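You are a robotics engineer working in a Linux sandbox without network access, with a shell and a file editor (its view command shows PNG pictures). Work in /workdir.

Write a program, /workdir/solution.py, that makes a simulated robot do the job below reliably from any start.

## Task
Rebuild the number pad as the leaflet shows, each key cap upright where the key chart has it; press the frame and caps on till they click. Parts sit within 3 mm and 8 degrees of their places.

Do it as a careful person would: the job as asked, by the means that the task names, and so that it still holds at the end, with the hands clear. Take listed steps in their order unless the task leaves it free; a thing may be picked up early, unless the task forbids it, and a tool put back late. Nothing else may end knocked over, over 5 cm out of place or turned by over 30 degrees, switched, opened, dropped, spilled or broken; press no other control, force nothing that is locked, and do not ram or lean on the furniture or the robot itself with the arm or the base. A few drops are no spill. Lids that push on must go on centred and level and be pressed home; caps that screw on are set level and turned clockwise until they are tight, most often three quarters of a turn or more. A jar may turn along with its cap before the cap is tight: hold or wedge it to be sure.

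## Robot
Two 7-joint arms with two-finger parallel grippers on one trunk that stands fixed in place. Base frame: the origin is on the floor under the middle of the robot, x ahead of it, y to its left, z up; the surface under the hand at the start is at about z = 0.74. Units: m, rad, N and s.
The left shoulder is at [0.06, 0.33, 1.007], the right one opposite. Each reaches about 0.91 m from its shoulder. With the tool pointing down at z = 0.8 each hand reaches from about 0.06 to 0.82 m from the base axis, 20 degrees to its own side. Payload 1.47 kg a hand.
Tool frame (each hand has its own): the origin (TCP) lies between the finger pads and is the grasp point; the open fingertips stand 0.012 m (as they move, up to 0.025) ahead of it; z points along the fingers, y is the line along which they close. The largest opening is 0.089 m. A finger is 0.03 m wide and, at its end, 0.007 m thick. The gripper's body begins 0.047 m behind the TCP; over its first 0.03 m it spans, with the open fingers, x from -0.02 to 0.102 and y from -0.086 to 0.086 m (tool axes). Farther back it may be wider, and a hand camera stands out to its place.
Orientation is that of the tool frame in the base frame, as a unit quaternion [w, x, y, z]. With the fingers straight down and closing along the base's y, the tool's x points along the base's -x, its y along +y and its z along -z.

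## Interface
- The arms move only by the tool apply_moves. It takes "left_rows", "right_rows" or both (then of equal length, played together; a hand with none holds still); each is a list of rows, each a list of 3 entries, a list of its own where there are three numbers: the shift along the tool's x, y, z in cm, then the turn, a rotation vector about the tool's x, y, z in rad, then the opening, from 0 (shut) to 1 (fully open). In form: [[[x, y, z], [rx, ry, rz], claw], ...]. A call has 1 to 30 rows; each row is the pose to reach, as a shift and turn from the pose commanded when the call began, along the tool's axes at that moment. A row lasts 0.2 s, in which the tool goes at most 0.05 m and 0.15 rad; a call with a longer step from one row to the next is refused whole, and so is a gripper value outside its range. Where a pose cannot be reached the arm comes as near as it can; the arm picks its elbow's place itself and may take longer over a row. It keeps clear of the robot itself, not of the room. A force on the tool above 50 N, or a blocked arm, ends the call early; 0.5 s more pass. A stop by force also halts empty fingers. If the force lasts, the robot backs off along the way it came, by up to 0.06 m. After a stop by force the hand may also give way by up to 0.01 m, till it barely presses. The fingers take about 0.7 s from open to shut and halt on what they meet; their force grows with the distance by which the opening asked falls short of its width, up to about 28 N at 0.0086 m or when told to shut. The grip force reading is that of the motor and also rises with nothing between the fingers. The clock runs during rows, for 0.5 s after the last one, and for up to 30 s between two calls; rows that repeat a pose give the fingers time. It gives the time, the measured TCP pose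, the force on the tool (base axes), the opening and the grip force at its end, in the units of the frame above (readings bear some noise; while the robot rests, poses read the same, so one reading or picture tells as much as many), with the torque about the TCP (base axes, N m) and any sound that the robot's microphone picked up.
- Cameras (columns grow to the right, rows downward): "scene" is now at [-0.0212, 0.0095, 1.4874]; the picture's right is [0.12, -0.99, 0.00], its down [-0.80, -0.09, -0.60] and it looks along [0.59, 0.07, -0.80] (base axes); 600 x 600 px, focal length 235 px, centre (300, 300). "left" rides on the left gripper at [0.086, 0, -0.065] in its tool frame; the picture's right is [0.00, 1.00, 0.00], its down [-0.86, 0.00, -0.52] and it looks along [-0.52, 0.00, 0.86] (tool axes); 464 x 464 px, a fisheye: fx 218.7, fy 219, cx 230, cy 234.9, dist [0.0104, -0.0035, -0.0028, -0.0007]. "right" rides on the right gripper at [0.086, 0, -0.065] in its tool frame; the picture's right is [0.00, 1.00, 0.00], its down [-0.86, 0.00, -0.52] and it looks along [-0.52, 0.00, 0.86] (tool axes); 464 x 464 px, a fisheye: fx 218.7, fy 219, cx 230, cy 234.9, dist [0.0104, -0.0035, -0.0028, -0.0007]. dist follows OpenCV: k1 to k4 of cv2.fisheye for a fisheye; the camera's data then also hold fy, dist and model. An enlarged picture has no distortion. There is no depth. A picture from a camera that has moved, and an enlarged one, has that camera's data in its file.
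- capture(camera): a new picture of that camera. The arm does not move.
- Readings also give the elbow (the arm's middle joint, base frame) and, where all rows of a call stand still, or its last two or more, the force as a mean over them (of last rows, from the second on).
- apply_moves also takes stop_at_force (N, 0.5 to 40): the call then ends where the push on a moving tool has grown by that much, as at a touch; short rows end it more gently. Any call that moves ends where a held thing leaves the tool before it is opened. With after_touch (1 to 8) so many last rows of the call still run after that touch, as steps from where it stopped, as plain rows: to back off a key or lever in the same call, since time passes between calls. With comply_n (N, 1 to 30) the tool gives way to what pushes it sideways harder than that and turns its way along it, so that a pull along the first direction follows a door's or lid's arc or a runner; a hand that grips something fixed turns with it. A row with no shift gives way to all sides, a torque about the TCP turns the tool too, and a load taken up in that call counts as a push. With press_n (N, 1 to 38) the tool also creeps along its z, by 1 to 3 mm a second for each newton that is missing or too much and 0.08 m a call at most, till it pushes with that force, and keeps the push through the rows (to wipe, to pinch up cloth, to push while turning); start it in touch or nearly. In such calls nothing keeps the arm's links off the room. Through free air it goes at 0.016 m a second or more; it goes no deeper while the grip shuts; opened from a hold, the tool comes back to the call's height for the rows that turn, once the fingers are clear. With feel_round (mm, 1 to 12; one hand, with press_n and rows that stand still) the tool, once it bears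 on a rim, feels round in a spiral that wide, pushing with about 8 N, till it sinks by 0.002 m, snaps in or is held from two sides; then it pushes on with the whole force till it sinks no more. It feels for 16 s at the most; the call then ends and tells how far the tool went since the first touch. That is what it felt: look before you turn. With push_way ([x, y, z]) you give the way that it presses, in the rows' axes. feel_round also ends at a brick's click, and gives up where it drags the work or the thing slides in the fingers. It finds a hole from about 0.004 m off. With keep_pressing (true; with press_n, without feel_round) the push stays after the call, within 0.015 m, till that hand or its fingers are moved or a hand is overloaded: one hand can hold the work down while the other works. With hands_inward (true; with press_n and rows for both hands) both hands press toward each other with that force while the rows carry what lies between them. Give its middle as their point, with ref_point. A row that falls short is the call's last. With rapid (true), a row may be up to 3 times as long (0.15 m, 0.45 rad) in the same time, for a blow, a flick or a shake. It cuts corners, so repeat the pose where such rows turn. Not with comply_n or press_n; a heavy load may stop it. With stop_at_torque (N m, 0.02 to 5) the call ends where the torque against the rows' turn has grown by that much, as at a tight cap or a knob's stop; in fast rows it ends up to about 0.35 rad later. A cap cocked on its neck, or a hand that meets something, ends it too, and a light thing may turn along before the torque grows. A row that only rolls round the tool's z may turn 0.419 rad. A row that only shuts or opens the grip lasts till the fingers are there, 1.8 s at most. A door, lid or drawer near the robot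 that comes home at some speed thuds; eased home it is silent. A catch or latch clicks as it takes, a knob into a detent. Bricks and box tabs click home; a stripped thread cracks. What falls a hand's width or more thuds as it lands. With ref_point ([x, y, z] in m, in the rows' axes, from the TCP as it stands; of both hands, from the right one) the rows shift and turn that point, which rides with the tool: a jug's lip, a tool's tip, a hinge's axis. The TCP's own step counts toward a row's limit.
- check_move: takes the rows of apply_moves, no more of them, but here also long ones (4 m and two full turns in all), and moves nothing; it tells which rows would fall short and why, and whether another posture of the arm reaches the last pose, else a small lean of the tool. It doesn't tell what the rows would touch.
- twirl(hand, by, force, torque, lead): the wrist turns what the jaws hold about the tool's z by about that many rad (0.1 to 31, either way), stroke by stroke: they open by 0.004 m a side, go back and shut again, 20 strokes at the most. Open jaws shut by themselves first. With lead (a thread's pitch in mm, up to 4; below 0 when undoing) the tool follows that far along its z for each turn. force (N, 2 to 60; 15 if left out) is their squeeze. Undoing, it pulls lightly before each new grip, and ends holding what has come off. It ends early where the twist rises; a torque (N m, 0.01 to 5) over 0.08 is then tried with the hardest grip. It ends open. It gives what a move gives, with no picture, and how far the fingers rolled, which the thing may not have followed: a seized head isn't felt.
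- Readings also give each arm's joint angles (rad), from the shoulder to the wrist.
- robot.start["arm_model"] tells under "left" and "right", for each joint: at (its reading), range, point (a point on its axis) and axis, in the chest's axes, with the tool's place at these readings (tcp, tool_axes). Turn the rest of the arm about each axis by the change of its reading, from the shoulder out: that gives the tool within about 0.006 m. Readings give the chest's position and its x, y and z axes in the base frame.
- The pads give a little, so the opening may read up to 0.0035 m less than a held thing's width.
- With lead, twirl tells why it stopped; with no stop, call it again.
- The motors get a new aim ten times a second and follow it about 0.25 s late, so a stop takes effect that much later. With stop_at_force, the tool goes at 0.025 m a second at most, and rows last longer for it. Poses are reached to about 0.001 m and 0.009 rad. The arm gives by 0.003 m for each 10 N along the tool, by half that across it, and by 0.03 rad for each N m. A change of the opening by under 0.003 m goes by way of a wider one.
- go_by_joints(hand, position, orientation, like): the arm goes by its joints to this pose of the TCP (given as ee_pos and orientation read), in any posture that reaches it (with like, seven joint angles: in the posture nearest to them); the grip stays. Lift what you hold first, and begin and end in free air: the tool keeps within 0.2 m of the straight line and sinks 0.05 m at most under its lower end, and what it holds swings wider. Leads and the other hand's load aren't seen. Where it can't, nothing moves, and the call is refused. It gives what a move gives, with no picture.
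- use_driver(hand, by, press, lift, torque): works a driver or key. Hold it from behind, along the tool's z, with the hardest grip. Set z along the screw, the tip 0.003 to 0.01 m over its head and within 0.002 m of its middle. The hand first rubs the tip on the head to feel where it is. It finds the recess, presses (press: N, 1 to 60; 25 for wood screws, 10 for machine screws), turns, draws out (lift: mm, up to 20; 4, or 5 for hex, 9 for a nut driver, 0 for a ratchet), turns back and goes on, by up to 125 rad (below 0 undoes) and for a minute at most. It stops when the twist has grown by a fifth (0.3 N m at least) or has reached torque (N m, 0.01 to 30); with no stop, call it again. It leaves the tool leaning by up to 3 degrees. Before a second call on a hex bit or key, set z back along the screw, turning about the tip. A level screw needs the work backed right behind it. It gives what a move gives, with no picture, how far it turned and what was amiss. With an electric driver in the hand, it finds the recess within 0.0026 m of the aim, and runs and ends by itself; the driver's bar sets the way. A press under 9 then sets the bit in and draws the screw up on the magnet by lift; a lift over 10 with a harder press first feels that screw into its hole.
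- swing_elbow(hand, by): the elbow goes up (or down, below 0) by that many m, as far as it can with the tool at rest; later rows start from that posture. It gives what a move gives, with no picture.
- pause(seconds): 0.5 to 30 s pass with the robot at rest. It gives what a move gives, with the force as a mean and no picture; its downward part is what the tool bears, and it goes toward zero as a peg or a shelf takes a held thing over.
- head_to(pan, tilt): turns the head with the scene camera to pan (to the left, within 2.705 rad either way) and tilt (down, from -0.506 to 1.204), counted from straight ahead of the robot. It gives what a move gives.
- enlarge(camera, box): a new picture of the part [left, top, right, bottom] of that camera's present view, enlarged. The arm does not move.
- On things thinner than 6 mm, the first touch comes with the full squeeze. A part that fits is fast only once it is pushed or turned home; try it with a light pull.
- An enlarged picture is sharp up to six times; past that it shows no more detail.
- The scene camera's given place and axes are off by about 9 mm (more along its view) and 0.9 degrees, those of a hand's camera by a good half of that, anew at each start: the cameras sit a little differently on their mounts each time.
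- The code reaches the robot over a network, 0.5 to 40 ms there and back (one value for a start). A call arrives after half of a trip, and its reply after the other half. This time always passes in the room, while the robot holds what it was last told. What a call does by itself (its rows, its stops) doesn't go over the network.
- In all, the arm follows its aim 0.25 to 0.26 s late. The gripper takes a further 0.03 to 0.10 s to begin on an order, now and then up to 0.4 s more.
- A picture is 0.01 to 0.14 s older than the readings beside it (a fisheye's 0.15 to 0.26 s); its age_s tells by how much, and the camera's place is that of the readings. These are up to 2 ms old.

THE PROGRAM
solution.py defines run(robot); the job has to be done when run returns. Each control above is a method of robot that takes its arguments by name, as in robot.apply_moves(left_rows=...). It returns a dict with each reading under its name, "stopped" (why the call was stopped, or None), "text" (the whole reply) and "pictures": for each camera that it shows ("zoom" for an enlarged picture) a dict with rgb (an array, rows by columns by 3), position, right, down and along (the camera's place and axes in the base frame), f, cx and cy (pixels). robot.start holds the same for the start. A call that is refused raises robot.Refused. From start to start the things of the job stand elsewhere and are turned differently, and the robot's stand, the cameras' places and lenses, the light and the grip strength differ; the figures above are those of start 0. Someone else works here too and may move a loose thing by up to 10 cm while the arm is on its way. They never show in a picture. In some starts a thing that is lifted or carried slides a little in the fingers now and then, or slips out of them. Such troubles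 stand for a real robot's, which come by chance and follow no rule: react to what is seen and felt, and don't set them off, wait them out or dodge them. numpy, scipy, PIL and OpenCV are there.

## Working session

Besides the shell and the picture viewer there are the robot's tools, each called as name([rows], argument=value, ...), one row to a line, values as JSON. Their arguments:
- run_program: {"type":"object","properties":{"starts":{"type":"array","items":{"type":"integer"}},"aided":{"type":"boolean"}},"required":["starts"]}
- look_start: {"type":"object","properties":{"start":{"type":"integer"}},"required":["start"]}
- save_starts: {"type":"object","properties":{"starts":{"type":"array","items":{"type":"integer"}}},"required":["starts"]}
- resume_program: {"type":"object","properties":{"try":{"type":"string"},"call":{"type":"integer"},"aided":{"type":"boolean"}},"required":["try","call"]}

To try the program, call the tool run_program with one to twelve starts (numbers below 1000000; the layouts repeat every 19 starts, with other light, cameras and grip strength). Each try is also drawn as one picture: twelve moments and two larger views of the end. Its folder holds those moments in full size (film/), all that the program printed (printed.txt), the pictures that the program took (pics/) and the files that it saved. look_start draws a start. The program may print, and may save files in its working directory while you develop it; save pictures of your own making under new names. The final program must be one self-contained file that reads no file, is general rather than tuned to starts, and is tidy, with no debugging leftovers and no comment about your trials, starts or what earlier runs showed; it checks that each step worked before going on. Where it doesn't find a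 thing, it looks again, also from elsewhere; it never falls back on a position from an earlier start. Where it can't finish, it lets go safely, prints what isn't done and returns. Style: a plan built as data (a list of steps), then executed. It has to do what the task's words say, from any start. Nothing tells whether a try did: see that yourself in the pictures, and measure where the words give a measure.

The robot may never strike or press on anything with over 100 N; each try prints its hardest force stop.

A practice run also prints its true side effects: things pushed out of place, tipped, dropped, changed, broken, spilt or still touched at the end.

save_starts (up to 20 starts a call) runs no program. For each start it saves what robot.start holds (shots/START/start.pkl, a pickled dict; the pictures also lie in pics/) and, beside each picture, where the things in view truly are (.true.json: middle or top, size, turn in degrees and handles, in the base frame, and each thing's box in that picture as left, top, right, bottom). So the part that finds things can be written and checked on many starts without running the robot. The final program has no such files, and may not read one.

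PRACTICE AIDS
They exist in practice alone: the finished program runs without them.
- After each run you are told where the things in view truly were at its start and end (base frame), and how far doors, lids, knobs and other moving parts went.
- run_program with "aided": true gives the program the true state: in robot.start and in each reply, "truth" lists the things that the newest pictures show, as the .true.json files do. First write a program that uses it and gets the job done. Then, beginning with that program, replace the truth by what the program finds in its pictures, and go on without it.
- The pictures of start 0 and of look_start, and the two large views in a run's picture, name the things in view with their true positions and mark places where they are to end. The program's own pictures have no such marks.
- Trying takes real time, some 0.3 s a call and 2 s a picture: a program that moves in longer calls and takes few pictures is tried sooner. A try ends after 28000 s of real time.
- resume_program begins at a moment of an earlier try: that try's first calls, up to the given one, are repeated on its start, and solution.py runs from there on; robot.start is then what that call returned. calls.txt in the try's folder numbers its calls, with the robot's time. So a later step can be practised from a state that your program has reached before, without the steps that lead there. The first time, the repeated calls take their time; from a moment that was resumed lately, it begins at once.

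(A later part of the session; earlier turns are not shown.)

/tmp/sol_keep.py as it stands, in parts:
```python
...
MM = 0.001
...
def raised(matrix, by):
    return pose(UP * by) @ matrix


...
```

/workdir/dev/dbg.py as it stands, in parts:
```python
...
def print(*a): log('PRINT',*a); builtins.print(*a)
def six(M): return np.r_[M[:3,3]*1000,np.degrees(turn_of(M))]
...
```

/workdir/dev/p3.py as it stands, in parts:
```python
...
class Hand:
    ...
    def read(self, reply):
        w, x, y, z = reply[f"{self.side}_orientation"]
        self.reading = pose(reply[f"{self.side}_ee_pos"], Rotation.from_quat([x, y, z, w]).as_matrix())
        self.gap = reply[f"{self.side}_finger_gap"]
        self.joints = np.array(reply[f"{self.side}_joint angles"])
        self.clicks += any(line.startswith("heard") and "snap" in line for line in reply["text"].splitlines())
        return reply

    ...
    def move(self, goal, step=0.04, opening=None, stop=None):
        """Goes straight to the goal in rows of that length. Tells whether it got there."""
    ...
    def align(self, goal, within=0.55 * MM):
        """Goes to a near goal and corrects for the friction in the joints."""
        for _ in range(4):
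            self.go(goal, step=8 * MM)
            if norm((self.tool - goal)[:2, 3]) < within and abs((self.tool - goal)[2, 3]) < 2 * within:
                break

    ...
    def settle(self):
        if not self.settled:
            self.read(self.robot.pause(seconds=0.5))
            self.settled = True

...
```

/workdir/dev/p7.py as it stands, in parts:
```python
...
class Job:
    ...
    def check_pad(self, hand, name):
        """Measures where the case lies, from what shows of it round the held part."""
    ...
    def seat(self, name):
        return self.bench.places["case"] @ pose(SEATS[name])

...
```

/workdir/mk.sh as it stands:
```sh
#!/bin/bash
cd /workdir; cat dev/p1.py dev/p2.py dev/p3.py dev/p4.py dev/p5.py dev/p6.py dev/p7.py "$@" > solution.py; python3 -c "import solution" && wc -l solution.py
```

```bash
cd /workdir && cat dev/p7.py
```

```text
# --------------------------------------------------------------------------------------------- job

PARTS = ["board", "frame", *KEYS]  # in the leaflet's order
STATIONS = [("left", 0.6, 0.2), ("left", 0.6, -0.02), ("right", 0.6, -0.2),  # these three show the whole bench
            ("right", 0.5, 0.03), ("right", 0.5, -0.26), ("left", 0.5, 0.28), ("left", 0.66, 0.1)]
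STANCES = [(-2.3, 0, 0.12), (0, 0.07, 0.12), (0, 0, 0.2), (0, -0.07, 0.12), (2.3, 0, 0.12)]  # for calibrating
PLATE_ONLY = Shape(17.7, (96, 198), SHAPES["case"].boxes, [PLATE])
Fitting = namedtuple("Fitting", "approach force spots")  # height to line up at, push, and where fingertips may press
FITTINGS = {"board": Fitting(0.012, 9, [(0, -0.075)]), "frame": Fitting(0.021, 16, [(0, 0.081), (0, -0.083)]),
            **{key: Fitting(0.015, 9, [(0.005 * any(key in row[1:] for row in CHART), 0)]) for key in KEYS}}


class Job:
    def __init__(self, robot):
        self.robot = robot
        self.hands = {side: Hand(robot, side) for side in ("left", "right")}
        self.bench = Bench()
        self.planner = Planner(self.bench, list(self.hands.values()))
        self.wanted = []  # what a survey has to find
        self.carried = None  # name, grip and former place of the part in a hand

    # ---- moving

    def get_ready(self):
        """Swings the elbows inward; the right arm, next to the wall, goes by way of the middle."""
        left, right = self.hands.values()
        for hand in (left, right):
            if hand is right and not right.resting:
                right.hop(tool_at(0.43, -0.02, 0.34, 0, 0, np.pi + 0.7), np.array([0, 0.02, 0.7, 1.7, 0, 1.43, 0]))
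            hand.hop(hand.rest, hand.posture(hand.rest))

    def travel(self, hand, goal):
        """Takes the hand through free air to the goal, with the other one out of the way."""
        for other in self.hands.values():
            if other is not hand and not other.resting and goal is not hand.rest:
                self.travel(other, other.rest)
        distance, angle = apart(hand.tool, goal)
        if distance < 0.02 and angle < 0.2:
            return hand.go(goal)
        *way, last = self.planner.way(hand, goal)
        for joints in way:
            hand.hop(hand.forward(joints)[0], joints)
        hand.hop(goal, last)

    def clear_hands(self):
        for hand in self.hands.values():
            if not hand.resting:
                self.travel(hand, hand.rest)

    # ---- looking

    def picture_of(self, hand, shape, place, margin):
        return hand.photograph(mapped(place, corners(widened(shape.bounds, margin))))

    def survey(self, names=None):
        """Looks over the bench from above till all these parts are found, and maps what else is on it."""
        self.wanted = self.wanted if names is None else list(names)
        bench = Bench(self.bench.shapes)
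        for count, (side, x, y) in enumerate(STATIONS):
            if count >= 3 and set(self.wanted) <= set(bench.places):
                break
            hand = self.hands[side]
            tool = tool_at(0, 0, 0, -0.25 * hand.sign, 0, hand.sign * np.pi / 2)
            self.travel(hand, pose([x, y, 0.4] - mapped(tool, hand.mount[:3, 3]), tool[:3, :3]))
            hand.set_fingers(OPEN)
            self.scan(hand, bench, hand.photograph(corners(box(720, 520, 0, 0)) + [0.61, y + 0.025 * hand.sign, 0]))
        bench.map_room()
        bench.places = {**self.bench.places, **bench.places} if (missing := set(self.wanted) - set(bench.places)) else bench.places
        self.bench = self.planner.bench = bench
        if missing:
            raise Trouble(f"nothing is seen of {', '.join(sorted(missing))}")

    def scan(self, hand, bench, view):
        """Takes a closer look at everything in the view that could be a part not found yet."""
        for name in [name for name in self.wanted if name not in KEYS and name not in bench.places]:
            shape = {name: bench.shapes[name]}
            rough = search(view, shape, lying(*view.camera[:2, 3], 0), 0.33, ALL_ROUND, 4 * MM)[0]
            if rough.score > 0.3:
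                close = self.picture_of(hand, shape[name], rough.place, 0.035)
                freedom = ANYHOW if hand.mount is hand.given_mount else ON_BENCH
                match = recognise(close, shape, rough.place, 0.035, np.r_[NEARLY, NEARLY + np.pi], freedom, hand.screens())
                if match:
                    bench.places[name] = lying(*match.place[:2, 3], heading(match.place[:, 0]))
        covered, caps = bench.covered(view), {name: SHAPES[name] for name in self.wanted if name in KEYS}
        for _ in range(3):
            known = len(bench.places)
            for spot, span in bench.blobs(covered & ~bench.outlines(view, bench.places)):
                if set(caps) <= set(bench.places):
                    break
                close = hand.photograph(corners(box(30, 30, 0, 13)) * [1 + span / 0.015, 1 + span / 0.015, 1] + [*spot, 0])
                match = recognise(close, caps, lying(*spot, 0), max(span - 5 * MM, 0.012), ALL_ROUND)
                if match and match.name not in bench.places:
                    bench.places[match.name] = match.place
                else:
                    bench.wipe(covered, spot, span)
            if len(bench.places) == known:
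                break
        bench.enter(view)

    def feel_bench(self):
        """Touches a bare spot of the bench with each hand to learn its height."""
        levels = []
        for hand in self.hands.values():
            tools = (tool_at(*spot, tip_length(0), 0, 0, hand.sign * np.pi / 2)
                     for spot in self.bench.bare_spots([0.45, 0.1 * hand.sign]))
            tool = next((tool for tool in tools if self.planner.room_for(hand, tool, 0, (0, 0.1)) > 0.015), None)
            if tool is None:
                raise Trouble("there is no bare spot on the bench")
            self.travel(hand, raised(tool, 0.1))
            hand.go(raised(tool, 0.025), opening=0)
            if hand.move(raised(tool, -0.025), step=1.5 * MM, stop=3):
                raise Trouble("the bench is not felt where it should be")
            hand.settle()
            levels.append(hand.reading[2, 3] - tip_length(0))
            hand.go(raised(tool, 0.025), step=0.01)
            hand.go(raised(tool, 0.1), opening=OPEN)
        if np.ptp(levels) > 2 * MM:
            raise Trouble("the hands feel the bench at different heights")
        for hand, level in zip(self.hands.values(), levels):
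            hand.aim, hand.level = raised(hand.aim, hand.level - level), level

    def vantages(self, hand, stances):
        """Poses from which the hand looks down on the case, each given by a roll, a side step and a height."""
        middle = self.bench.places["case"][:2, 3]
        inward = unit(hand.shoulder[:2] - middle)
        for shift in np.arange(0, 0.2, 0.01):
            tools = [tool_at(*middle + shift * inward, height, 0, 0, heading(inward) + roll) @ pose((-0.045, side, 0))
                     for roll, side, height in stances]
            if all(self.planner.room_for(hand, tool, OPEN, (0,)) > 0.03 for tool in tools):
                return tools
        raise Trouble(f"the {hand.side} hand cannot look down on the case")

    def calibrate(self, side):
        """Finds where the camera truly sits on the hand, from several views of the case."""
        hand, case, shape = self.hands[side], self.bench.places["case"], SHAPES["case"]
        views, places = [], []
        for tool in self.vantages(hand, STANCES):
            self.travel(hand, tool)
            views.append(self.picture_of(hand, shape, case, 0.025))
            rough = max((search(views[-1], {"case": shape}, raised(case, height), 0.04, NEARLY, 2 * MM)[0]
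                         for height in np.linspace(-0.03, 0.03, 7)), key=lambda match: match.score)
            places.append(fit(views[-1], shape, rough.place, 5 * MM, ANYHOW, hand.screens())[0])
        for model, reach in ((shape, 3 * MM), (PLATE_ONLY, 1.5 * MM)):
            hand.mount, case, _ = mount_from(hand, views, places)
            places, shares = zip(*(fit(view, model, case, reach, ANYHOW, [(view.tool, gripper_blocks(OPEN))])
                                   for view in views))
        hand.mount, case, miss = mount_from(hand, views, places)
        if miss > 0.9 * MM or min(shares) < 0.7:
            hand.mount = hand.given_mount
            raise Trouble(f"the {side} camera's views of the case don't agree")
        self.bench.places["case"] = case

    def measure_case(self):
        """Takes a close look at the case from above."""
        hand = self.hands["left" if self.bench.places["case"][1, 3] > 0 else "right"]
        self.travel(hand, self.vantages(hand, [(0, 0, 0.15)])[0])
        self.inspect(hand, "case")

    def inspect(self, hand, name):
        """Looks at a part from close by. Tells whether it lies about as was thought."""
        thought = self.bench.places[name]
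        view = self.picture_of(hand, self.bench.shapes[name], thought, 0.012)
        rivals = [key for key in KEYS if key in self.wanted] if name in KEYS else [name]
        turns = np.add.outer(np.arange(4) * np.pi / 2, NEARLY).ravel() if name in KEYS else NEARLY
        match = recognise(view, {rival: self.bench.shapes[rival] for rival in rivals}, thought, 0.01, turns, screens=hand.screens())
        if match is None or match.name != name:
            raise Trouble(f"{name} is not where it was")
        self.bench.places[name] = match.place
        distance, angle = apart(thought, match.place)
        return distance < 5 * MM and angle < 0.15

    def check_pad(self, hand, name):
        """Measures where the case lies, from what shows of it round the held part."""
        shape, thought = self.bench.shapes["case"], self.bench.places["case"]
        around = np.clip(corners(box(110, 110, -12, 12)) + SEATS[name], *widened(shape.bounds, 3 * MM))
        view = hand.photograph(mapped(thought, around if name in KEYS else corners(shape.bounds)), widest=1.0)
        place, share = fit(view, shape, thought, 2 * MM, screens=hand.screens())
        if share < 0.55:
            raise Trouble("the pad is not where it was")
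        self.bench.places["case"] = place

    def check_grip(self, hand):
        """Measures how the part sits in the fingers."""
        self.check_hold(hand)
        view = hand.photograph(mapped(hand.tool @ hand.grip, corners(widened(hand.held.bounds, 0.008))), widest=1.2)
        guess = thought = view.tool @ hand.grip
        if hand.held.legend:
            guess = search(view, {"held": hand.held}, thought, 0.008, [0], 0.25 * MM)[0].place
        slack = max(0.7 * MM, apart(guess, thought)[0]) if hand.held.legend else 3 * MM
        place, share = fit(view, hand.held, guess, (1 if hand.held.legend else 4) * MM,
                           np.array([2 * slack, 2 * slack, slack, 0.04, 0.04, 0.03]), hand.screens()[:1])
        distance, angle = apart(place, view.tool @ inv(self.carried[1].tool))
        if share < 0.5 or angle > 0.15 or distance > 9 * MM:
            raise Trouble(f"{self.carried[0]} sits badly in the fingers")
        hand.grip = inv(view.tool) @ place

    # ---- handling

    def pick_up(self, name, pick, lift=LIFT):
        """Looks at the part once more, grips it and lifts it. Tells whether that worked."""
        _, hand, grip = pick
        self.travel(hand, hand.within_reach(backed(self.bench.places[name] @ grip.tool, LOOK * (1 if name in KEYS else 1.5))))
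        if not self.inspect(hand, name):
            return False
        tool = self.bench.places[name] @ grip.tool
        above = backed(tool, self.bench.shapes[name].size[2] + 4 * MM)
        hand.go(backed(above, 0.015), opening=grip.opening)
        hand.align(above)
        if hand.move(tool, step=2.5 * MM, stop=4):
            hand.set_fingers(0)
            if -4.5 * MM < hand.gap - grip.width < 2 * MM:
                self.carried = name, grip, self.bench.places.pop(name)
                hand.held, hand.grip = self.bench.shapes[name], inv(grip.tool)
                hand.go(backed(tool, lift), step=0.015)
                self.check_hold(hand)
                return True
            hand.set_fingers(grip.opening)
        self.planner.failures[hand, id(grip)] += 1
        hand.go(backed(hand.aim, LOOK))
        return False

    def check_hold(self, hand):
        if hand.gap < self.carried[1].width - 7 * MM:
            raise Trouble(f"{self.carried[0]} has slipped out of the fingers")

    def release(self, hand, play, height):
        hand.set_fingers(hand.gap + play)
        hand.held = hand.grip = self.carried = None
        hand.go(backed(hand.aim, min(height, 0.02)), step=0.01)
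        hand.go(backed(hand.aim, max(height - 0.02, 0)))

    def set_down(self, hand, spot, lift=LIFT):
        name, grip, _ = self.carried
        tool = spot @ grip.tool
        self.travel(hand, backed(tool, lift))
        self.check_hold(hand)
        hand.go(backed(tool, 0.008))
        hand.move(raised(tool, -1 * MM), step=1.5 * MM, stop=3)
        self.bench.places[name] = spot
        self.release(hand, 0.01, LOOK)

    def move_aside(self, name, suits):
        """Puts the part on a free spot that suits, unless a closer look changes the picture."""
        here = self.bench.places[name]
        for pick in self.planner.picks(name, here, final=False)[:8]:
            spot = self.planner.spot_for(name, here, pick.hand, pick.grip, suits)
            if spot is not None:
                lift = 0.01 if name == "case" else LIFT
                if self.pick_up(name, pick, lift):
                    self.set_down(pick.hand, spot, lift)
                return
        raise Trouble(f"no hand can get at {name} where it lies")

    def bring_case_near(self):
        """Moves the case a little nearer if the hands could not stand upright over all of it."""
        left = [name for name in PARTS if name in self.wanted]
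        for _ in range(8):
            if self.planner.workable(self.bench.places["case"], left, 3 * MM):
                return
            goal = next((spot for spot in self.planner.free_spots("case", self.bench.places["case"], *KEYS)
                         if self.planner.workable(spot, left, 10 * MM)), None)
            if goal is None:
                break

            def gap(name, place):
                return distance_to(mapped(place, SHAPES[name].skin), goal, SHAPES["case"].bounds)

            cap = next((key for key in KEYS if key in left and gap(key, self.bench.places[key]) < 0.022), None)
            if cap:
                self.move_aside(cap, lambda spot: gap(cap, spot) > 0.04)
            else:
                self.move_aside("case", lambda spot: self.planner.workable(spot, left, 8 * MM))
                self.measure_case()
        raise Trouble("the case cannot be brought within reach")

    def fetch(self, name):
        """Takes the part in a grip with which it can be fitted, if need be by way of a handier spot."""
        for _ in range(6):
            picks = self.planner.picks(name, self.bench.places[name], final=True)
            if not picks:
                self.move_aside(name, lambda spot: self.planner.handy(name, spot))
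            elif self.pick_up(name, picks[0]):
                return picks[0].hand
        raise Trouble(f"{name} could not be gripped")

    def seat(self, name):
        return self.bench.places["case"] @ pose(SEATS[name])

    def insert(self, hand, name):
        """Lowers the held part onto its seat."""
        fitting = FITTINGS[name]

        def tool(height):
            return raised(self.seat(name) @ inv(hand.grip), height)

        self.travel(hand, tool(LIFT))
        for _ in range(4):
            self.check_grip(hand)
            hand.go(tool(fitting.approach + 4 * MM), step=5 * MM, stop=4)
            self.check_pad(hand, name)
            hand.align(tool(fitting.approach))
            hand.move(tool(-3 * MM), step=1.5 * MM, stop=fitting.force)
            hand.settle()
            if hand.tool[2, 3] < tool((6.5 if name in CHART[0] else 3) * MM)[2, 3]:
                return
            hand.go(raised(hand.aim, 0.022), step=0.01)
        raise Trouble(f"{name} does not go onto its seat")

    def press(self, hand, name):
        """Presses the part home with the shut fingertips, listening for the click."""
        clicks, roll = hand.clicks, tool_numbers(hand.tool)[5]
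        for spot in FITTINGS[name].spots:
            top = max(high[2] for low, high in SHAPES[name].blocks if (low[:2] <= spot).all() and (spot <= high[:2]).all())
            tool = tool_at(*mapped(self.seat(name), np.r_[spot, top + tip_length(0)]), 0, 0, roll)
            self.travel(hand, raised(tool, 0.03))
            hand.go(raised(tool, 0.02), opening=0)
            hand.align(raised(tool, 0.009))
            hand.move(raised(tool, -3 * MM), step=1.5 * MM, stop=FITTINGS[name].force)
            hand.go(raised(hand.aim, 0.04), step=0.02)
        return hand.clicks > clicks

    def sits_home(self, hand, name):
        """Whether the part is seen on its seat."""
        seat, shape = self.seat(name), SHAPES[name]
        view = self.picture_of(hand, shape, seat, 0.008)
        screens = hand.screens() + [(self.bench.places["case"], self.bench.shapes["case"].blocks)] * (name not in KEYS)
        if name in KEYS:
            match = recognise(view, {key: SHAPES[key] for key in KEYS}, seat, 0.005, np.arange(4) * np.pi / 2, screens=screens)
            place = match.place if match and match.name == name else None
        else:
            place, share = fit(view, shape, seat, 3 * MM, screens=screens)
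            place = place if share > 0.55 else None
        return place is not None and apart(place, seat)[0] < 1.5 * MM and apart(place, seat)[1] < 0.07

    def install(self, name):
        """Fetches a part, fits it to the pad and makes sure that it is home."""
        self.bring_case_near()
        hand = self.fetch(name)
        clicks = hand.clicks
        self.insert(hand, name)
        self.release(hand, 5 * MM if name in KEYS else 9 * MM, 0.03)
        home = hand.clicks > clicks or name == "board"
        for _ in range(3):
            home = home or self.press(hand, name)
            self.travel(hand, hand.within_reach(raised(hand.aim, self.seat(name)[2, 3] + 0.1 - hand.aim[2, 3])))
            if self.sits_home(hand, name):
                self.bench.shapes["case"] = self.bench.shapes["case"].carrying(SHAPES[name], SEATS[name])
                self.wanted.remove(name)
                return
            home = False
        raise Trouble(f"{name} does not sit home")

    def recover(self):
        """Draws the hands back, sets down what they hold and takes stock of the bench afresh."""
        for hand in self.hands.values():
            hand.settled = False
            hand.settle()
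            hand.aim = hand.tool
            if hand.held and hand.gap < self.carried[1].width - 7 * MM:
                hand.held = hand.grip = self.carried = None
            if hand.tool[2, 3] < 0.1:
                hand.move(backed(hand.aim, 0.1 - hand.tool[2, 3]), step=0.015)
            if hand.held:
                name, grip, former = self.carried
                spot = self.planner.spot_for(name, former, hand, grip, lambda spot: True)
                self.set_down(hand, former if spot is None else spot)
        if self.wanted:
            self.survey()
        if len(self.wanted) > 1:
            self.measure_case()


# -------------------------------------------------------------------------------------------- plan

Step = namedtuple("Step", "aim action arguments")
PLAN = [
    Step("bring the arms into their working postures", Job.get_ready, ()),
    Step("find the case", Job.survey, (["case"],)),
    Step("feel the bench's height", Job.feel_bench, ()),
    Step("calibrate the left camera", Job.calibrate, ("left",)),
    Step("calibrate the right camera", Job.calibrate, ("right",)),
    Step("find all parts", Job.survey, (["case", *PARTS],)),
    Step("measure where the case lies", Job.measure_case, ()),
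    Step("set the switch board on the case's pegs", Job.install, ("board",)),
    Step("press the frame on", Job.install, ("frame",)),
    *(Step(f"press on the cap {key}", Job.install, (key,)) for key in KEYS),
    Step("take the hands clear", Job.clear_hands, ()),
]
ATTEMPTS = 6


def carry_out(job, step):
    """Does one step, taking stock and trying again after each trouble. Tells whether it got done."""
    for attempt in range(ATTEMPTS):
        try:
            if attempt:
                job.recover()
            step.action(job, *step.arguments)
            return True
        except (Trouble, job.robot.Refused) as trouble:
            print(f"Trouble while trying to {step.aim}: {trouble}.")
    return False


def run(robot):
    job = Job(robot)
    for index, step in enumerate(PLAN):
        if not carry_out(job, step):
            job.wanted = []
            carry_out(job, Step("let go", Job.recover, ()))
            carry_out(job, PLAN[-1])
            print("Not done:", "; ".join(step.aim for step in PLAN[index:-1] or PLAN[index:]) + ".")
            return
    print("The number pad is rebuilt.")
```

```bash
cd /workdir && cat dev/dbg.py dev/resume.py dev/mkres.py dev/vw.py dev/ed.py; cat /tmp/e1.py; cat runs/020_start50/trace.txt | head -150
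```

```text
# ---- development wrappers
import pickle,time,traceback,builtins
np.set_printoptions(precision=1,suppress=True,linewidth=200)
TRACE=open('trace.txt','w') if 'runs' in __import__('os').getcwd() or __import__('os').getcwd()!='/workdir' else None
T0=time.time(); CLOCK=[0,0]; DUMP=[]
def log(*a): open('log.txt','a').write(f'{CLOCK[0]:6.1f} #{CLOCK[1]} '+' '.join(map(str,a))+'\n')
def print(*a): log('PRINT',*a); builtins.print(*a)
def six(M): return np.r_[M[:3,3]*1000,np.degrees(turn_of(M))]
class Spy:
    def __init__(s,r): s.r=r; s.start=r.start; s.Refused=r.Refused
    def __getattr__(s,n):
        def call(**k):
            CLOCK[1]+=1; o=getattr(s.r,n)(**k); CLOCK[0]=o.get('time',CLOCK[0])
            TRACE.write(f'#{CLOCK[1]} {n} '+str({a:(b if not a.endswith('rows') else (len(b),np.round(b[-1][0],2).tolist(),np.round(b[-1][1],3).tolist(),round(b[-1][2],3))) for a,b in k.items() if a not in('like','box','orientation')})+' -> '+' | '.join(l for l in o['text'].splitlines() if not any(w in l for w in('elbow','chest','head pan','picture')))+'\n'); TRACE.flush()
            h=[l for l in o['text'].splitlines() if l.startswith('heard')]
            if o.get('stopped') or h: log('   ',n,'STOP' if o.get('stopped') else '',str(o.get('stopped') or '')[:110],h)
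            return o
        return call
def spy(cls,name,after=None,before=None):
    f=getattr(cls,name)
    def g(*a,**k):
        if before: before(*a,**k)
        r=f(*a,**k)
        if after: after(r,*a,**k)
        return r
    setattr(cls,name,g)
def dumpview(v): return dict(side=v.hand.side,gap=v.gap,rgb=v.rgb.astype(np.uint8),focus=v.focus,centre=v.centre,reading=v.reading,level=v.hand.level,mount=v.hand.mount,call=CLOCK[1])
_fit=fit; LAST=[None]
def fit(view,shape,guess,reach,freedom=ON_BENCH,screens=()):
    r=_fit(view,shape,guess,reach,freedom,screens); LAST[0]=(r[1],six(inv(guess)@r[0]),view.grain(guess)*1000); return r
_rec=recognise
def recognise(view,shapes,guess,*a,**k):
    m=_rec(view,shapes,guess,*a,**k); log('    rec',list(shapes)[:2],guess[:2,3]*1000,m and (m.name,round(float(m.score),2),six(inv(guess)@m.place)),'grain %.2f'%(view.grain(guess)*1000)); return m
_mf=mount_from
def mount_from(h,*a):
    r=_mf(h,*a); log('    mount',h.side,six(inv(h.given_mount)@r[0]),'miss %.2f'%(r[2]*1000)); return r
JOB=[None]
def photo(v,h,pts,**k):
    j=JOB[0]; DUMP.append(dict(dumpview(v),who=[f.name for f in traceback.extract_stack() if f.name in vars(Job) ][-3:],points=pts,places=dict(j.bench.places),wanted=list(j.wanted),held=j.carried and j.carried[0],grip=h.grip))
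spy(Hand,'photograph',after=photo)
spy(Job,'__init__',after=lambda r,j,*a:JOB.__setitem__(0,j))
spy(Job,'check_pad',after=lambda r,j,h,n:log('  pad share %.2f'%LAST[0][0],LAST[0][1],'grain %.2f'%LAST[0][2]))
spy(Job,'check_grip',after=lambda r,j,h:log('  grip share %.2f'%LAST[0][0],six(j.carried[1].tool@h.grip),'gap %.1f'%(h.gap*1000)))
spy(Job,'sits_home',after=lambda r,j,h,n:log('  home',n,r,LAST[0] and ('%.2f'%LAST[0][0],LAST[0][1])))
spy(Job,'pick_up',before=lambda j,n,p,*a:log('PICK',n,p.hand.side,'cost %.1f rank %.1f'%(p.cost,p.grip.rank),'final' if p.grip.final else 'stage',j.bench.places[n][:2,3]*1000),after=lambda r,j,n,p,*a:log('  picked',r,'gap %.1f'%(p.hand.gap*1000)))
spy(Job,'set_down',before=lambda j,h,s,*a:log('  set down',s[:2,3]*1000))
spy(Job,'insert',after=lambda r,j,h,n:log('  inserted',n,six(inv(j.seat(n))@h.tool@h.grip)))
spy(Job,'press',after=lambda r,j,h,n:log('  pressed',n,r))
spy(Job,'feel_bench',after=lambda r,j:log('levels',[round(float(h.level),4) for h in j.hands.values()]))
spy(Job,'recover',before=lambda j:log('RECOVER'))
spy(Hand,'align',after=lambda r,h,g,*a,**k:norm((h.tool-g)[:3,3])>0.8*MM and log('    align off',(h.tool-g)[:3,3]*1000))
CKPT=[]
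def checkpoint(j,where):
    held=[(s,j.carried[0],h.grip) for s,h in j.hands.items() if h.held]
    c=dict(call=CLOCK[1],where=where,places=dict(j.bench.places),wanted=list(j.wanted),fitted=list(getattr(j,'fitted',[n for n in PARTS if n not in j.wanted])),seen_free=j.bench.seen_free,hands={s:dict(mount=h.mount,level=h.level) for s,h in j.hands.items()},held=held[0] if held else None)
    if not CKPT:
        c['start']=dict(j.robot.start,pictures={k:dict(p,rgb=np.zeros((464,1))) for k,p in j.robot.start['pictures'].items()})
    CKPT.append(c)
for _n in ('fetch','recover','insert','press','calibrate','pick_up'): spy(Job,_n,before=lambda j,*a,_n=_n,**k:checkpoint(j,(_n,*[x for x in a if isinstance(x,str)])))
def finish():
    log('END real %.0f'%(time.time()-T0)); pickle.dump(DUMP,open('views.pkl','wb')); pickle.dump(CKPT,open('ckpt.pkl','wb'))
_run=run
def run(robot):
    try: _run(Spy(robot))
    finally: finish()

import base64,zlib
def restore(robot):
    st=pickle.loads(zlib.decompress(base64.b64decode(STATE))); spy_=Spy(robot); now=robot.start; spy_.start=st['start']; job=Job(spy_)
    if 'left_ee_pos' not in now: now=robot.pause(seconds=0.5)
    for s,h in job.hands.items():
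        h.mount,h.level=st['hands'][s]['mount'],st['hands'][s]['level']; h.read(now); h.aim=h.tool; h.opening=h.gap
    job.wanted=list(st['wanted']); job.bench.places=dict(st['places']); job.bench.seen_free=st['seen_free']; job.bench.map_room()
    for n in st['fitted']: job.bench.shapes['case']=job.bench.shapes['case'].carrying(SHAPES[n],SEATS[n])
    if hasattr(job,'fitted'): job.fitted=list(st['fitted'])
    if st['held']:
        s,n,grip=st['held']; h=job.hands[s]; h.held,h.grip,h.opening=job.bench.shapes[n],grip,0
        job.carried=n,min(grips(n),key=lambda g:sum(np.multiply(apart(g.tool,inv(grip)),[1,0.05]))),lying(0.5,0.2,0)
    return job
def run(robot):
    try: experiment(restore(robot))
    finally: finish()
"""usage: mkres.py RUN CALL SCRIPT  -> solution.py that restores the job's state and runs SCRIPT's experiment(job)"""
import sys,pickle,base64,zlib,os,subprocess
sys.path.insert(0,'/workdir/dev')
from vw import *
run,call,script=sys.argv[1],int(sys.argv[2]),sys.argv[3]
folder=f'/workdir/runs/{run}'; start=int(run.split('start')[1])
if os.path.exists(folder+'/ckpt.pkl'):
    C=pickle.load(open(folder+'/ckpt.pkl','rb')); c=[c for c in C if c['call']<=call][-1]; state=dict(c,start=C[0]['start']); print('checkpoint',c['call'],c['where'])
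else:
    V=[v for v in views(run) if v.d['call']<=call]; d=V[-1].d
    s0=pickle.load(open(f'/workdir/shots/{start%19}/start.pkl','rb'))
    for p in s0['pictures'].values(): p['rgb']=np.zeros((464,1))
    b=Bench(); S=[i for i,v in enumerate(V) if v.d['who'][-1:]==['survey']][-3:]
    b.places=V[min(len(V)-1,[i for i,v in enumerate(V) if i>S[-1] and 'survey' not in v.d['who']][0])].d['places']
    fitted=[n for n in PARTS if n not in d['wanted']]
    for i in S: b.enter(V[i])
    hands={s:[dict(mount=v.d['mount'],level=v.d['level']) for v in V if v.d['side']==s][-1] for s in('left','right')}
    state=dict(start=s0,places=d['places'],wanted=d['wanted'],fitted=fitted,seen_free=b.seen_free,hands=hands,held=d['held'] and (d['side'],d['held'],d['grip']))
    print('from views',d['call'],d['who'],d['held'])
blob=base64.b64encode(zlib.compress(pickle.dumps(state))).decode()
open('/tmp/state_part.py','w').write(f'\nSTATE={blob!r}\n')
subprocess.run(['/workdir/mk.sh','dev/dbg.py','/tmp/state_part.py','dev/resume.py',script])
"""offline helpers for views.pkl of debug runs"""
import pickle,types,json,glob,sys
import numpy as np,cv2
from off import layers
g=layers('p1','p2','p3','p4','p5','p6','p7'); globals().update({k:v for k,v in g.items() if not k.startswith('__')})
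np.set_printoptions(precision=2,suppress=True,linewidth=200)
def six(M): return np.r_[M[:3,3]*1000,np.degrees(turn_of(M))]
def views(run):
    out=[]
    for d in pickle.load(open(f'/workdir/runs/{run}/views.pkl','rb')):
        o=View.__new__(View); o.hand=types.SimpleNamespace(side=d['side'],level=d['level'],mount=d['mount'],given_mount=d['mount'])
        o.gap=d['gap']; o.rgb=d['rgb'].astype(np.float32); o.focus=d['focus']; o.centre=d['centre']; o.reading=d['reading']; o.d=d
        out.append(o)
    return out
def truth(start):
    t=json.load(open(f'/workdir/shots/{start%19}/pics/000_scene.true.json')); t=t.get('things',t)
    return {n:lying(*x['centre'][:2],np.radians(x['yaw'])) for n,x in zip(['case','board','frame']+KEYS,t)}
def overlay(v,items,scale=2):
    im=cv2.resize(v.rgb.astype(np.uint8),None,fx=scale,fy=scale,interpolation=cv2.INTER_CUBIC)
    for shape,P,col in items:
        pts,_=shape.edges(mapped(inv(P),v.camera[:3,3])); l=mapped(inv(v.camera)@P,pts)
        for p in (l[:,:2]/l[:,2:]*v.focus+v.centre+0.5)*scale-0.5: cv2.circle(im,tuple(np.round(p*16).astype(int)),16,col,-1,cv2.LINE_AA,4)
    return im
def save(name,ims,cols=2):
    h=max(i.shape[0] for i in ims); w=max(i.shape[1] for i in ims); rows=-(-len(ims)//cols)
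    o=np.zeros((rows*h,cols*w,3),np.uint8)
    for k,i in enumerate(ims): o[k//cols*h:k//cols*h+i.shape[0],k%cols*w:k%cols*w+i.shape[1]]=i
    cv2.imwrite(name,o[...,::-1])
def sub(f,a,b,n=1):
    f='/workdir/dev/'+f+'.py'; s=open(f).read(); assert s.count(a)==n,(f,s.count(a),a); open(f,'w').write(s.replace(a,b))
def between(f,a,b,new):
    f='/workdir/dev/'+f+'.py'; s=open(f).read(); assert s.count(a)==1,(s.count(a),a); i=s.index(a); j=s.index(b,i+1) if b else len(s); open(f,'w').write(s[:i]+new+s[j:])

def experiment(job):
    side=[s for s,h in job.hands.items() if h.held][0]; hand=job.hands[side]; name=job.carried[0]
    job.check_pad(hand,name); fitting=FITTINGS[name]
    def tool(height): return raised(job.seat(name)@inv(hand.grip),height)
    hand.align(tool(fitting.approach)); print('aligned',six(inv(tool(fitting.approach))@hand.tool))
    print(hand.move(tool(-3*MM),step=1.5*MM,stop=fitting.force)); hand.settle(); print('at',six(inv(tool(0))@hand.tool))
    print(hand.move(raised(hand.aim,0.022),step=0.01)); print('at',six(inv(tool(0))@hand.tool))
#1 enlarge {'camera': 'left'} -> 1.42 times; it has an f, cx and cy of its own
#2 apply_moves {'left_rows': (1, [-0.07, 0.06, 0.02], [-0.001, 0.0, 0.004], 0.0)} -> time: 311.6 | left_ee_pos: [0.6331, 0.0511, 0.7954] | left_orientation: [-0.002, -0.018, 1.0, 0.0] | left_wrist_force: [0.5, 0.0, 0.4] | left_torque: [0.01, 0.03, -0.05] | left_finger_gap: 0.0859 | left_gripper_force: 27.2 | left_joint angles: [0.756, 0.81, -0.417, 1.433, 0.363, 0.977, -2.854] | right_ee_pos: [0.2802, -0.2697, 1.2005] | right_orientation: [-0.002, 1.0, 0.0, 0.0] | right_wrist_force: [0.1, 0.5, 0.2] | right_torque: [0.02, 0.01, -0.01] | right_finger_gap: 0.0886 | right_gripper_force: 0.1 | right_joint angles: [-0.71, -0.845, 0.403, 1.92, 0.333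, 2.004, -0.29] | left joints allow a turn about the tool's z of: [0.698, -6.283]
#3 apply_moves {'left_rows': (1, [0.02, -0.02, 0.0], [-0.0, -0.001, -0.003], 0.0)} -> time: 312.2 | left_ee_pos: [0.633, 0.051, 0.7954] | left_orientation: [-0.001, -0.018, 1.0, 0.0] | left_wrist_force: [0.1, -0.1, -0.6] | left_torque: [-0.02, 0.0, 0.0] | left_finger_gap: 0.0859 | left_gripper_force: 27.7 | left_joint angles: [0.757, 0.81, -0.417, 1.433, 0.363, 0.977, -2.854] | right_ee_pos: [0.2802, -0.2697, 1.2005] | right_orientation: [-0.002, 1.0, 0.0, 0.0] | right_wrist_force: [0.1, 0.2, -0.1] | right_torque: [0.0, 0.03, 0.0] | right_finger_gap: 0.0886 | right_gripper_force: 0.2 | right_joint angles: [-0.71, -0.845, 0.403, 1.92, 0.333, 2.004, -0.29] | left joints allow a turn about the tool's z of: [0.698, -6.283]
#4 apply_moves {'left_rows': (17, [0.01, -0.02, 2.4], [-0.0, 0.0, -0.003], 0.0), 'stop_at_force': 16} -> time: 316.4 | left_ee_pos: [0.6329, 0.0496, 0.7788] | left_orientation: [-0.001, -0.024, 1.0, 0.0] | left_wrist_force: [-1.3, 1.1, 1.0] | left_torque: [0.04, -0.03, 0.05] | left_finger_gap: 0.0859 | left_gripper_force: 27.5 | left_joint angles: [0.749, 0.834, -0.4, 1.436, 0.365, 0.946, -2.843] | right_ee_pos: [0.2802, -0.2697, 1.2006] | right_orientation: [-0.002, 1.0, 0.0, 0.0] | right_wrist_force: [-0.2, 0.0, 0.2] | right_torque: [0.02, 0.05, -0.01] | right_finger_gap: 0.0886 | right_gripper_force: 0.1 | right_joint angles: [-0.71, -0.845, 0.403, 1.92, 0.333, 2.004, -0.29] | left joints allow a turn about the tool's z of: [0.698, -6.283] | stopped in row 17 (left hand): the force on the tool changed by as much as was asked; the commanded pose now lies on the row's line, as far along as the tool got
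#5 pause {'seconds': 0.5} -> time: 317.4 | left_ee_pos: [0.633, 0.0503, 0.7789] | left_orientation: [-0.001, -0.023, 1.0, 0.0] | left_wrist_force: [0.0, 0.6, -1.0] | left_mean force: [-1.03, 0.15, -0.02] | left_torque: [-0.02, -0.07, -0.01] | left_finger_gap: 0.0859 | left_gripper_force: 27.5 | left_joint angles: [0.747, 0.834, -0.4, 1.438, 0.365, 0.944, -2.845] | right_ee_pos: [0.2802, -0.2696, 1.2005] | right_orientation: [-0.002, 1.0, 0.0, 0.0] | right_wrist_force: [-0.1, -0.2, -0.1] | right_mean force: [0.24, -0.07, 0.03] | right_torque: [0.01, 0.01, 0.0] | right_finger_gap: 0.0886 | right_gripper_force: 0.1 | right_joint angles: [-0.71, -0.845, 0.403, 1.92, 0.333, 2.004, -0.29]
#6 apply_moves {'left_rows': (3, [0.0, 0.0, -2.2], [0.0, -0.0, 0.0], 0.0)} -> time: 318.6 | left_ee_pos: [0.6332, 0.0506, 0.8011] | left_orientation: [-0.002, -0.023, 1.0, 0.0] | left_wrist_force: [0.0, -0.3, -1.0] | left_torque: [0.0, 0.02, -0.05] | left_finger_gap: 0.0859 | left_gripper_force: 27.7 | left_joint angles: [0.747, 0.798, -0.403, 1.429, 0.346, 0.986, -2.834] | right_ee_pos: [0.2803, -0.2697, 1.2005] | right_orientation: [-0.002, 1.0, 0.0, 0.0] | right_wrist_force: [-0.2, -0.5, -0.3] | right_torque: [0.02, 0.01, -0.01] | right_finger_gap: 0.0886 | right_gripper_force: 0.1 | right_joint angles: [-0.71, -0.845, 0.403, 1.92, 0.333, 2.004, -0.29] | left joints allow a turn about the tool's z of: [0.698, -6.283]
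```

```bash
cd /workdir && cat runs/020_start50/log.txt; head -5 runs/020_start50/calls.txt; grep -c . runs/020_start50/calls.txt; grep -n -A14 "PICK frame" runs/019_start50/log.txt | head -60; head -c 900 shots/12/pics/000_scene.true.json
```

```text
   0.0 #1   pad share 0.97 [-0.6  0.2  0.  -0.   0.  -0.1] grain 0.46
 312.2 #3 PRINT aligned [-0.2  0.4 -0.   0.1 -0.   0.3]
 316.4 #4     apply_moves STOP stopped in row 17 (left hand): the force on the tool changed by as much as was asked; the commanded pose now l []
 316.4 #4 PRINT False
 317.4 #5 PRINT at [-0.2 -0.3 -4.5  0.1 -0.  -0.3]
 318.6 #6 PRINT True
 318.6 #6 PRINT at [ -0.4  -0.  -26.7   0.1   0.1  -0.3]
 318.6 #6 END real 342
1 3.5 s go_by_joints
2 7.3 s go_by_joints
3 9.1 s go_by_joints
4 11.5 s go_by_joints
5 13.2 s go_by_joints
253
56: 276.6 #218 PICK frame left cost 0.6 rank 0.0 final [670.9 307.9]
57- 279.6 #222     rec ['frame'] [670.9 307.9] ('frame', 1.7, array([-0.6,  0.4, -0. , -0. , -0. , -0. ])) grain 0.51
58- 290.2 #229   picked True gap 86.3
59- 297.3 #235   grip share 0.95 [ 0.1 -0.3  0.   0.1 -0.1 -0.2] gap 86.3
60- 299.4 #238   pad share 0.98 [ 0.4  0.7  0.   0.   0.  -0. ] grain 0.47
61- 307.2 #244   grip share 0.94 [ 0.1 -0.3  0.   0.1 -0.1 -0.1] gap 86.3
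62- 308.9 #247   pad share 0.97 [ 0.1  0.1  0.   0.   0.  -0. ] grain 0.47
63- 309.6 #248     align off [ 0.1 -0.  -1. ]
64- 315.4 #251 PRINT Trouble while trying to press the frame on: the left hand did not get to where it was going.
65- 315.4 #251 RECOVER
66- 317.8 #253   set down [670. 310.]
67- 325.4 #257     apply_moves STOP stopped in row 7 (left hand): the force on the tool changed by as much as was asked; the commanded pose now li []
68- 335.0 #268     rec ['case'] [631.9  52.3] ('case', 1.8, array([ 1.8, -0.4, -0. , -0. ,  0. ,  2.1])) grain 0.68
69- 335.0 #269     rec ['frame'] [671.2 312.9] ('frame', 1.63, array([-2.4,  0.7,  0. , -0. , -0. , -2.1])) grain 0.67
70- 335.0 #270     rec ['7', '8'] [ 550.  -112.5] ('+', 1.12, array([  1.2,   8.4,  -0. ,  -0. ,   0. , 131.7])) grain 0.18
--
85: 376.3 #298 PICK frame left cost 0.9 rank 0.0 final [670.9 310.4]
86- 379.4 #301     rec ['frame'] [670.9 310.4] ('frame', 1.72, array([-0.2,  0.2, -0. , -0. , -0. , -0. ])) grain 0.51
87- 389.6 #308   picked True gap 86.1
88- 396.8 #314   grip share 0.95 [ 0.1 -0.   0.1  0.1 -0.   0.2] gap 86.1
89- 398.9 #317   pad share 0.98 [ 0.2  0.7  0.   0.  -0.   0. ] grain 0.46
90- 405.9 #321 PRINT Trouble while trying to press the frame on: the left hand did not get to where it was going.
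91- 405.9 #321 RECOVER
92- 408.1 #323   set down [670. 310.]
93- 425.7 #338     rec ['case'] [631.9  51.8] ('case', 1.79, array([ 1.4, -0.3, -0. , -0. ,  0. ,  2.1])) grain 0.68
94- 425.7 #339     rec ['frame'] [671.2 312.3] ('frame', 1.61, array([-2.2,  1. ,  0. , -0. , -0. , -2.2])) grain 0.67
95- 425.7 #340     rec ['7', '8'] [ 550.2 -111.5] ('+', 1.12, array([  1. ,   7.4,  -0. ,  -0. ,   0. , 131.6])) grain 0.18
96- 425.7 #341     rec ['7', '8'] [636.2 -95. ] ('5', 1.15, array([-0.9,  4.9, -0. , -0. , -0. , 17. ])) grain 0.20
97- 425.7 #342     rec ['7', '8'] [434.3 -86.5] ('3', 1.16, array([  2.7,   4.9,   0. ,  -0. ,   0. , 171.4])) grain 0.21
98- 425.7 #343     rec ['7', '8'] [765. -50.] ('DEL', 1.13, array([ -2.8,   3.8,  -0. ,  -0. ,   0. , 154.1])) grain 0.20
99- 425.7 #344     rec ['7', '8'] [488.6 -13.6] ('0', 1.17, array([  1.6,   3.9,  -0. ,  -0. ,  -0. , -32. ])) grain 0.19
--
110: 463.6 #368 PICK frame left cost 0.9 rank 0.0 final [670.6 310. ]
111- 466.7 #371     rec ['frame'] [670.6 310. ] ('frame', 1.72, array([-0.4,  0.4, -0. , -0. ,  0. , -0. ])) grain 0.51
112- 471.8 #376     align off [-0.1  0.7 -0.6]
113- 478.2 #380   picked True gap 86.1
114- 485.3 #386   grip share 0.93 [ 0.  -0.7 -0.4 -0.1  0.3  0.2] gap 86.1
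115- 487.2 #389   pad share 0.98 [ 0.3  0.7  0.   0.  -0.   0. ] grain 0.46
116- 492.7 #392     apply_moves STOP stopped in row 16 (left hand): the force on the tool changed by as much as was asked; the commanded pose now l []
117- 495.8 #396   grip share 0.93 [ 0.  -0.7 -0.4 -0.   0.3  0.2] gap 86.1
118- 497.5 #399   pad share 0.96 [ 0.1 -0.1  0.   0.  -0.   0. ] grain 0.46
119- 505.0 #405   grip share 0.94 [ 0.1 -0.7 -0.5 -0.1  0.4  0.2] gap 86.1
120- 506.8 #408   pad share 0.98 [-0.3  0.1  0.   0.  -0.  -0. ] grain 0.46
121- 513.1 #412     apply_moves STOP stopped in row 16 (left hand): the force on the tool changed by as much as was asked; the commanded pose now l []
122- 516.2 #416   grip share 0.94 [ 0.1 -0.7 -0.5 -0.1  0.4  0.2] gap 86.1
123- 517.9 #419   pad share 0.97 [ 0.3  0.2  0.   0.   0.  -0. ] grain 0.46
124- 522.7 #421     apply_moves STOP stopped in row 16 (left hand): the force on the tool changed by as much as was asked; the commanded pose now l []
--
145: 581.7 #470 PICK frame left cost 0.9 rank 0.0 final [670.4 310.4]
146- 584.8 #473     rec ['frame'] [670.4 310.4] ('frame', 1.7, array([-0.2,  0.3, -0. , -0. , -0. , -0. ])) grain 0.51
147- 589.7 #478     align off [0.4 0.6 0.7]
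148- 596.1 #482   picked True gap 85.8
149- 603.5 #488   grip share 0.95 [ 0.1 -1.1 -0.4  0.3 -0.2  0.1] gap 85.8
150- 605.5 #491   pad share 0.98 [ 0.2  0.5  0.   0.  -0.  -0. ] grain 0.47
151- 608.3 #495     align off [-0.6 -0.9  0.6]
152- 614.3 #498 PRINT Trouble while trying to press the frame on: the left hand did not get to where it was going.
153- 614.3 #498 RECOVER
154- 616.8 #500   set down [670. 310.]
155- 635.3 #515     rec ['case'] [631.6  52. ] ('case', 1.76, array([ 1.5,  0.1, -0. , -0. ,  0. ,  1.9])) grain 0.68
156- 635.3 #516     rec ['frame'] [670.9 312.6] ('frame', 1.66, array([-2.3, -1. , -0. ,  0. ,  0. , -1.8])) grain 0.67
{"time_s": 0.0, "things": [{"name": "keypad case", "centre": [0.701, 0.027, 0.753], "size": [0.086, 0.188, 0.026], "yaw": -88.0, "tilt": 0, "foot_top_z": [0.74, 0.766], "box": [309, 254, 332, 289]}, {"name": "switch board", "centre": [0.698, 0.164, 0.746], "size": [0.059, 0.16, 0.011], "yaw": -94.0, "tilt": 0, "foot_top_z": [0.74, 0.751], "box": [279, 255, 297, 284]}, {"name": "top frame", "centre": [0.67, 0.307, 0.752], "size": [0.086, 0.188, 0.025], "yaw": 97.0, "tilt": 0, "foot_top_z": [0.74, 0.765], "box": [243, 253, 268, 287]}, {"name": "key cap", "centre": [0.802, 0.101, 0.746], "size": [0.018, 0.018, 0.013], "yaw": 78.0, "tilt": 0, "foot_top_z": [0.74, 0.753]}, {"name": "key cap", "centre": [0.754, -0.245, 0.746], "size": [0.018, 0.018, 0.013], "yaw": 9.0, "tilt": 0, "foot_top_z": [0.74, 0.753]}, {"name": "key cap", "centre": [0.574, 0.211, 0.746], "size": [0.018, 0.018, 0.013], "
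```

```bash
cd /workdir && cat > /tmp/e1.py <<'EOF'

def experiment(job):
    side=[s for s,h in job.hands.items() if h.held][0]; hand=job.hands[side]; name=job.carried[0]
    job.check_pad(hand,name); fitting=FITTINGS[name]
    def tool(height): return raised(job.seat(name)@inv(hand.grip),height)
    def at(): return six(inv(job.seat(name))@hand.tool@hand.grip)
    hand.align(tool(fitting.approach)); print('aligned',at())
    print(hand.move(tool(-3*MM),step=1.0*MM,stop=2.5)); print('touch',at())
    r=hand.read(job.robot.apply_moves(**{f'{side}_rows':[[[0,0,0],[0,0,0],0]]*5},press_n=20,feel_round=3)); print('felt',at(),r['stopped'],r['text'].splitlines()[-3:])
    hand.settled=False; hand.settle(); print('rest',at())
EOF
python3 dev/mkres.py 019_start50 237 /tmp/e1.py
```

```text
1353 solution.py
from views 235 ['install', 'insert', 'check_grip'] frame
```

resume_program(try="019_start50", call=237)

```text
start 50: the program ran to its end; ended at 310 s after 5 calls; force stops 0; side effects: np frame is still touched; picture: runs/021_start50/film.png
truly, at the start (base frame, m): keypad case middle [0.701, 0.028, 0.753], turned -88.0 degrees; switch board middle [0.698, 0.164, 0.746], turned -94.0 degrees; top frame middle [0.67, 0.307, 0.752], turned 97.0 degrees; key cap middle [0.802, 0.102, 0.746], turned 78.0 degrees; key cap middle [0.754, -0.244, 0.746], turned 9.0 degrees; key cap middle [0.574, 0.212, 0.746], turned 170.0 degrees; key cap middle [0.737, -0.131, 0.746], turned 41.0 degrees; key cap middle [0.636, -0.092, 0.746], turned 16.0 degrees; key cap middle [0.549, 0.078, 0.746], turned 131.0 degrees; key cap middle [0.712, -0.299, 0.746], turned 129.0 degrees; key cap middle [0.778, -0.195, 0.746], turned 154.0 degrees; key cap middle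 [0.437, -0.083, 0.746], turned 171.0 degrees; key cap middle [0.517, 0.013, 0.746], turned -34.0 degrees; key cap middle [0.551, -0.106, 0.746], turned 131.0 degrees; key cap middle [0.763, -0.047, 0.746], turned 154.0 degrees; key cap middle [0.61, -0.23, 0.746], turned 90.0 degrees
truly, at the end (base frame, m): keypad case middle [0.631, 0.051, 0.753], turned -88.0 degrees; switch board middle [0.631, 0.051, 0.763], turned -88.0 degrees; top frame middle [0.631, 0.051, 0.771], turned -88.0 degrees; key cap middle [0.802, 0.102, 0.746], turned 78.0 degrees; key cap middle [0.754, -0.244, 0.746], turned 9.0 degrees; key cap middle [0.574, 0.212, 0.746], turned 170.0 degrees; key cap middle [0.737, -0.131, 0.746], turned 41.0 degrees; key cap middle [0.636, -0.092, 0.746], turned 16.0 degrees; key cap middle [0.481, 0.08, 0.746], turned 132.0 degrees; key cap middle [0.712, -0.299, 0.746], turned 129.0 degrees; key cap middle [0.778, -0.195, 0.746], turned 154.0 degrees; key cap middle [0.437, -0.083, 0.746], turned 171.0 degrees; key cap middle [0.49, -0.008, 0.746], turned -33.0 degrees; key cap middle [0.551, -0.106, 0.746], turned 131.0 degrees; key cap middle [0.61, -0.23, 0.746], turned 90.0 degrees; leaflet middle [0.93, 0.161, 0.873], turned -89.0 degrees
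aligned [ 0.   0.4 21.  -0.1  0.  -0.1]
False
touch [ 0.4  0.1  4.5 -0.1  0.  -0. ]
felt [-0.3 -1.3 -0.7  0.2  0.2  0.4] stopped in row 5 (left hand): it sank and bears again, or is held from two sides; the commanded pose is now the measured one ['head pan, tilt: [-0.094, 0.733]', 'heard: snap', 'stopped in row 5 (left hand): it sank and bears again, or is held from two sides; the commanded pose is now the measured one']
rest [-0.3 -1.4 -0.7  0.2  0.2  0.4]
```

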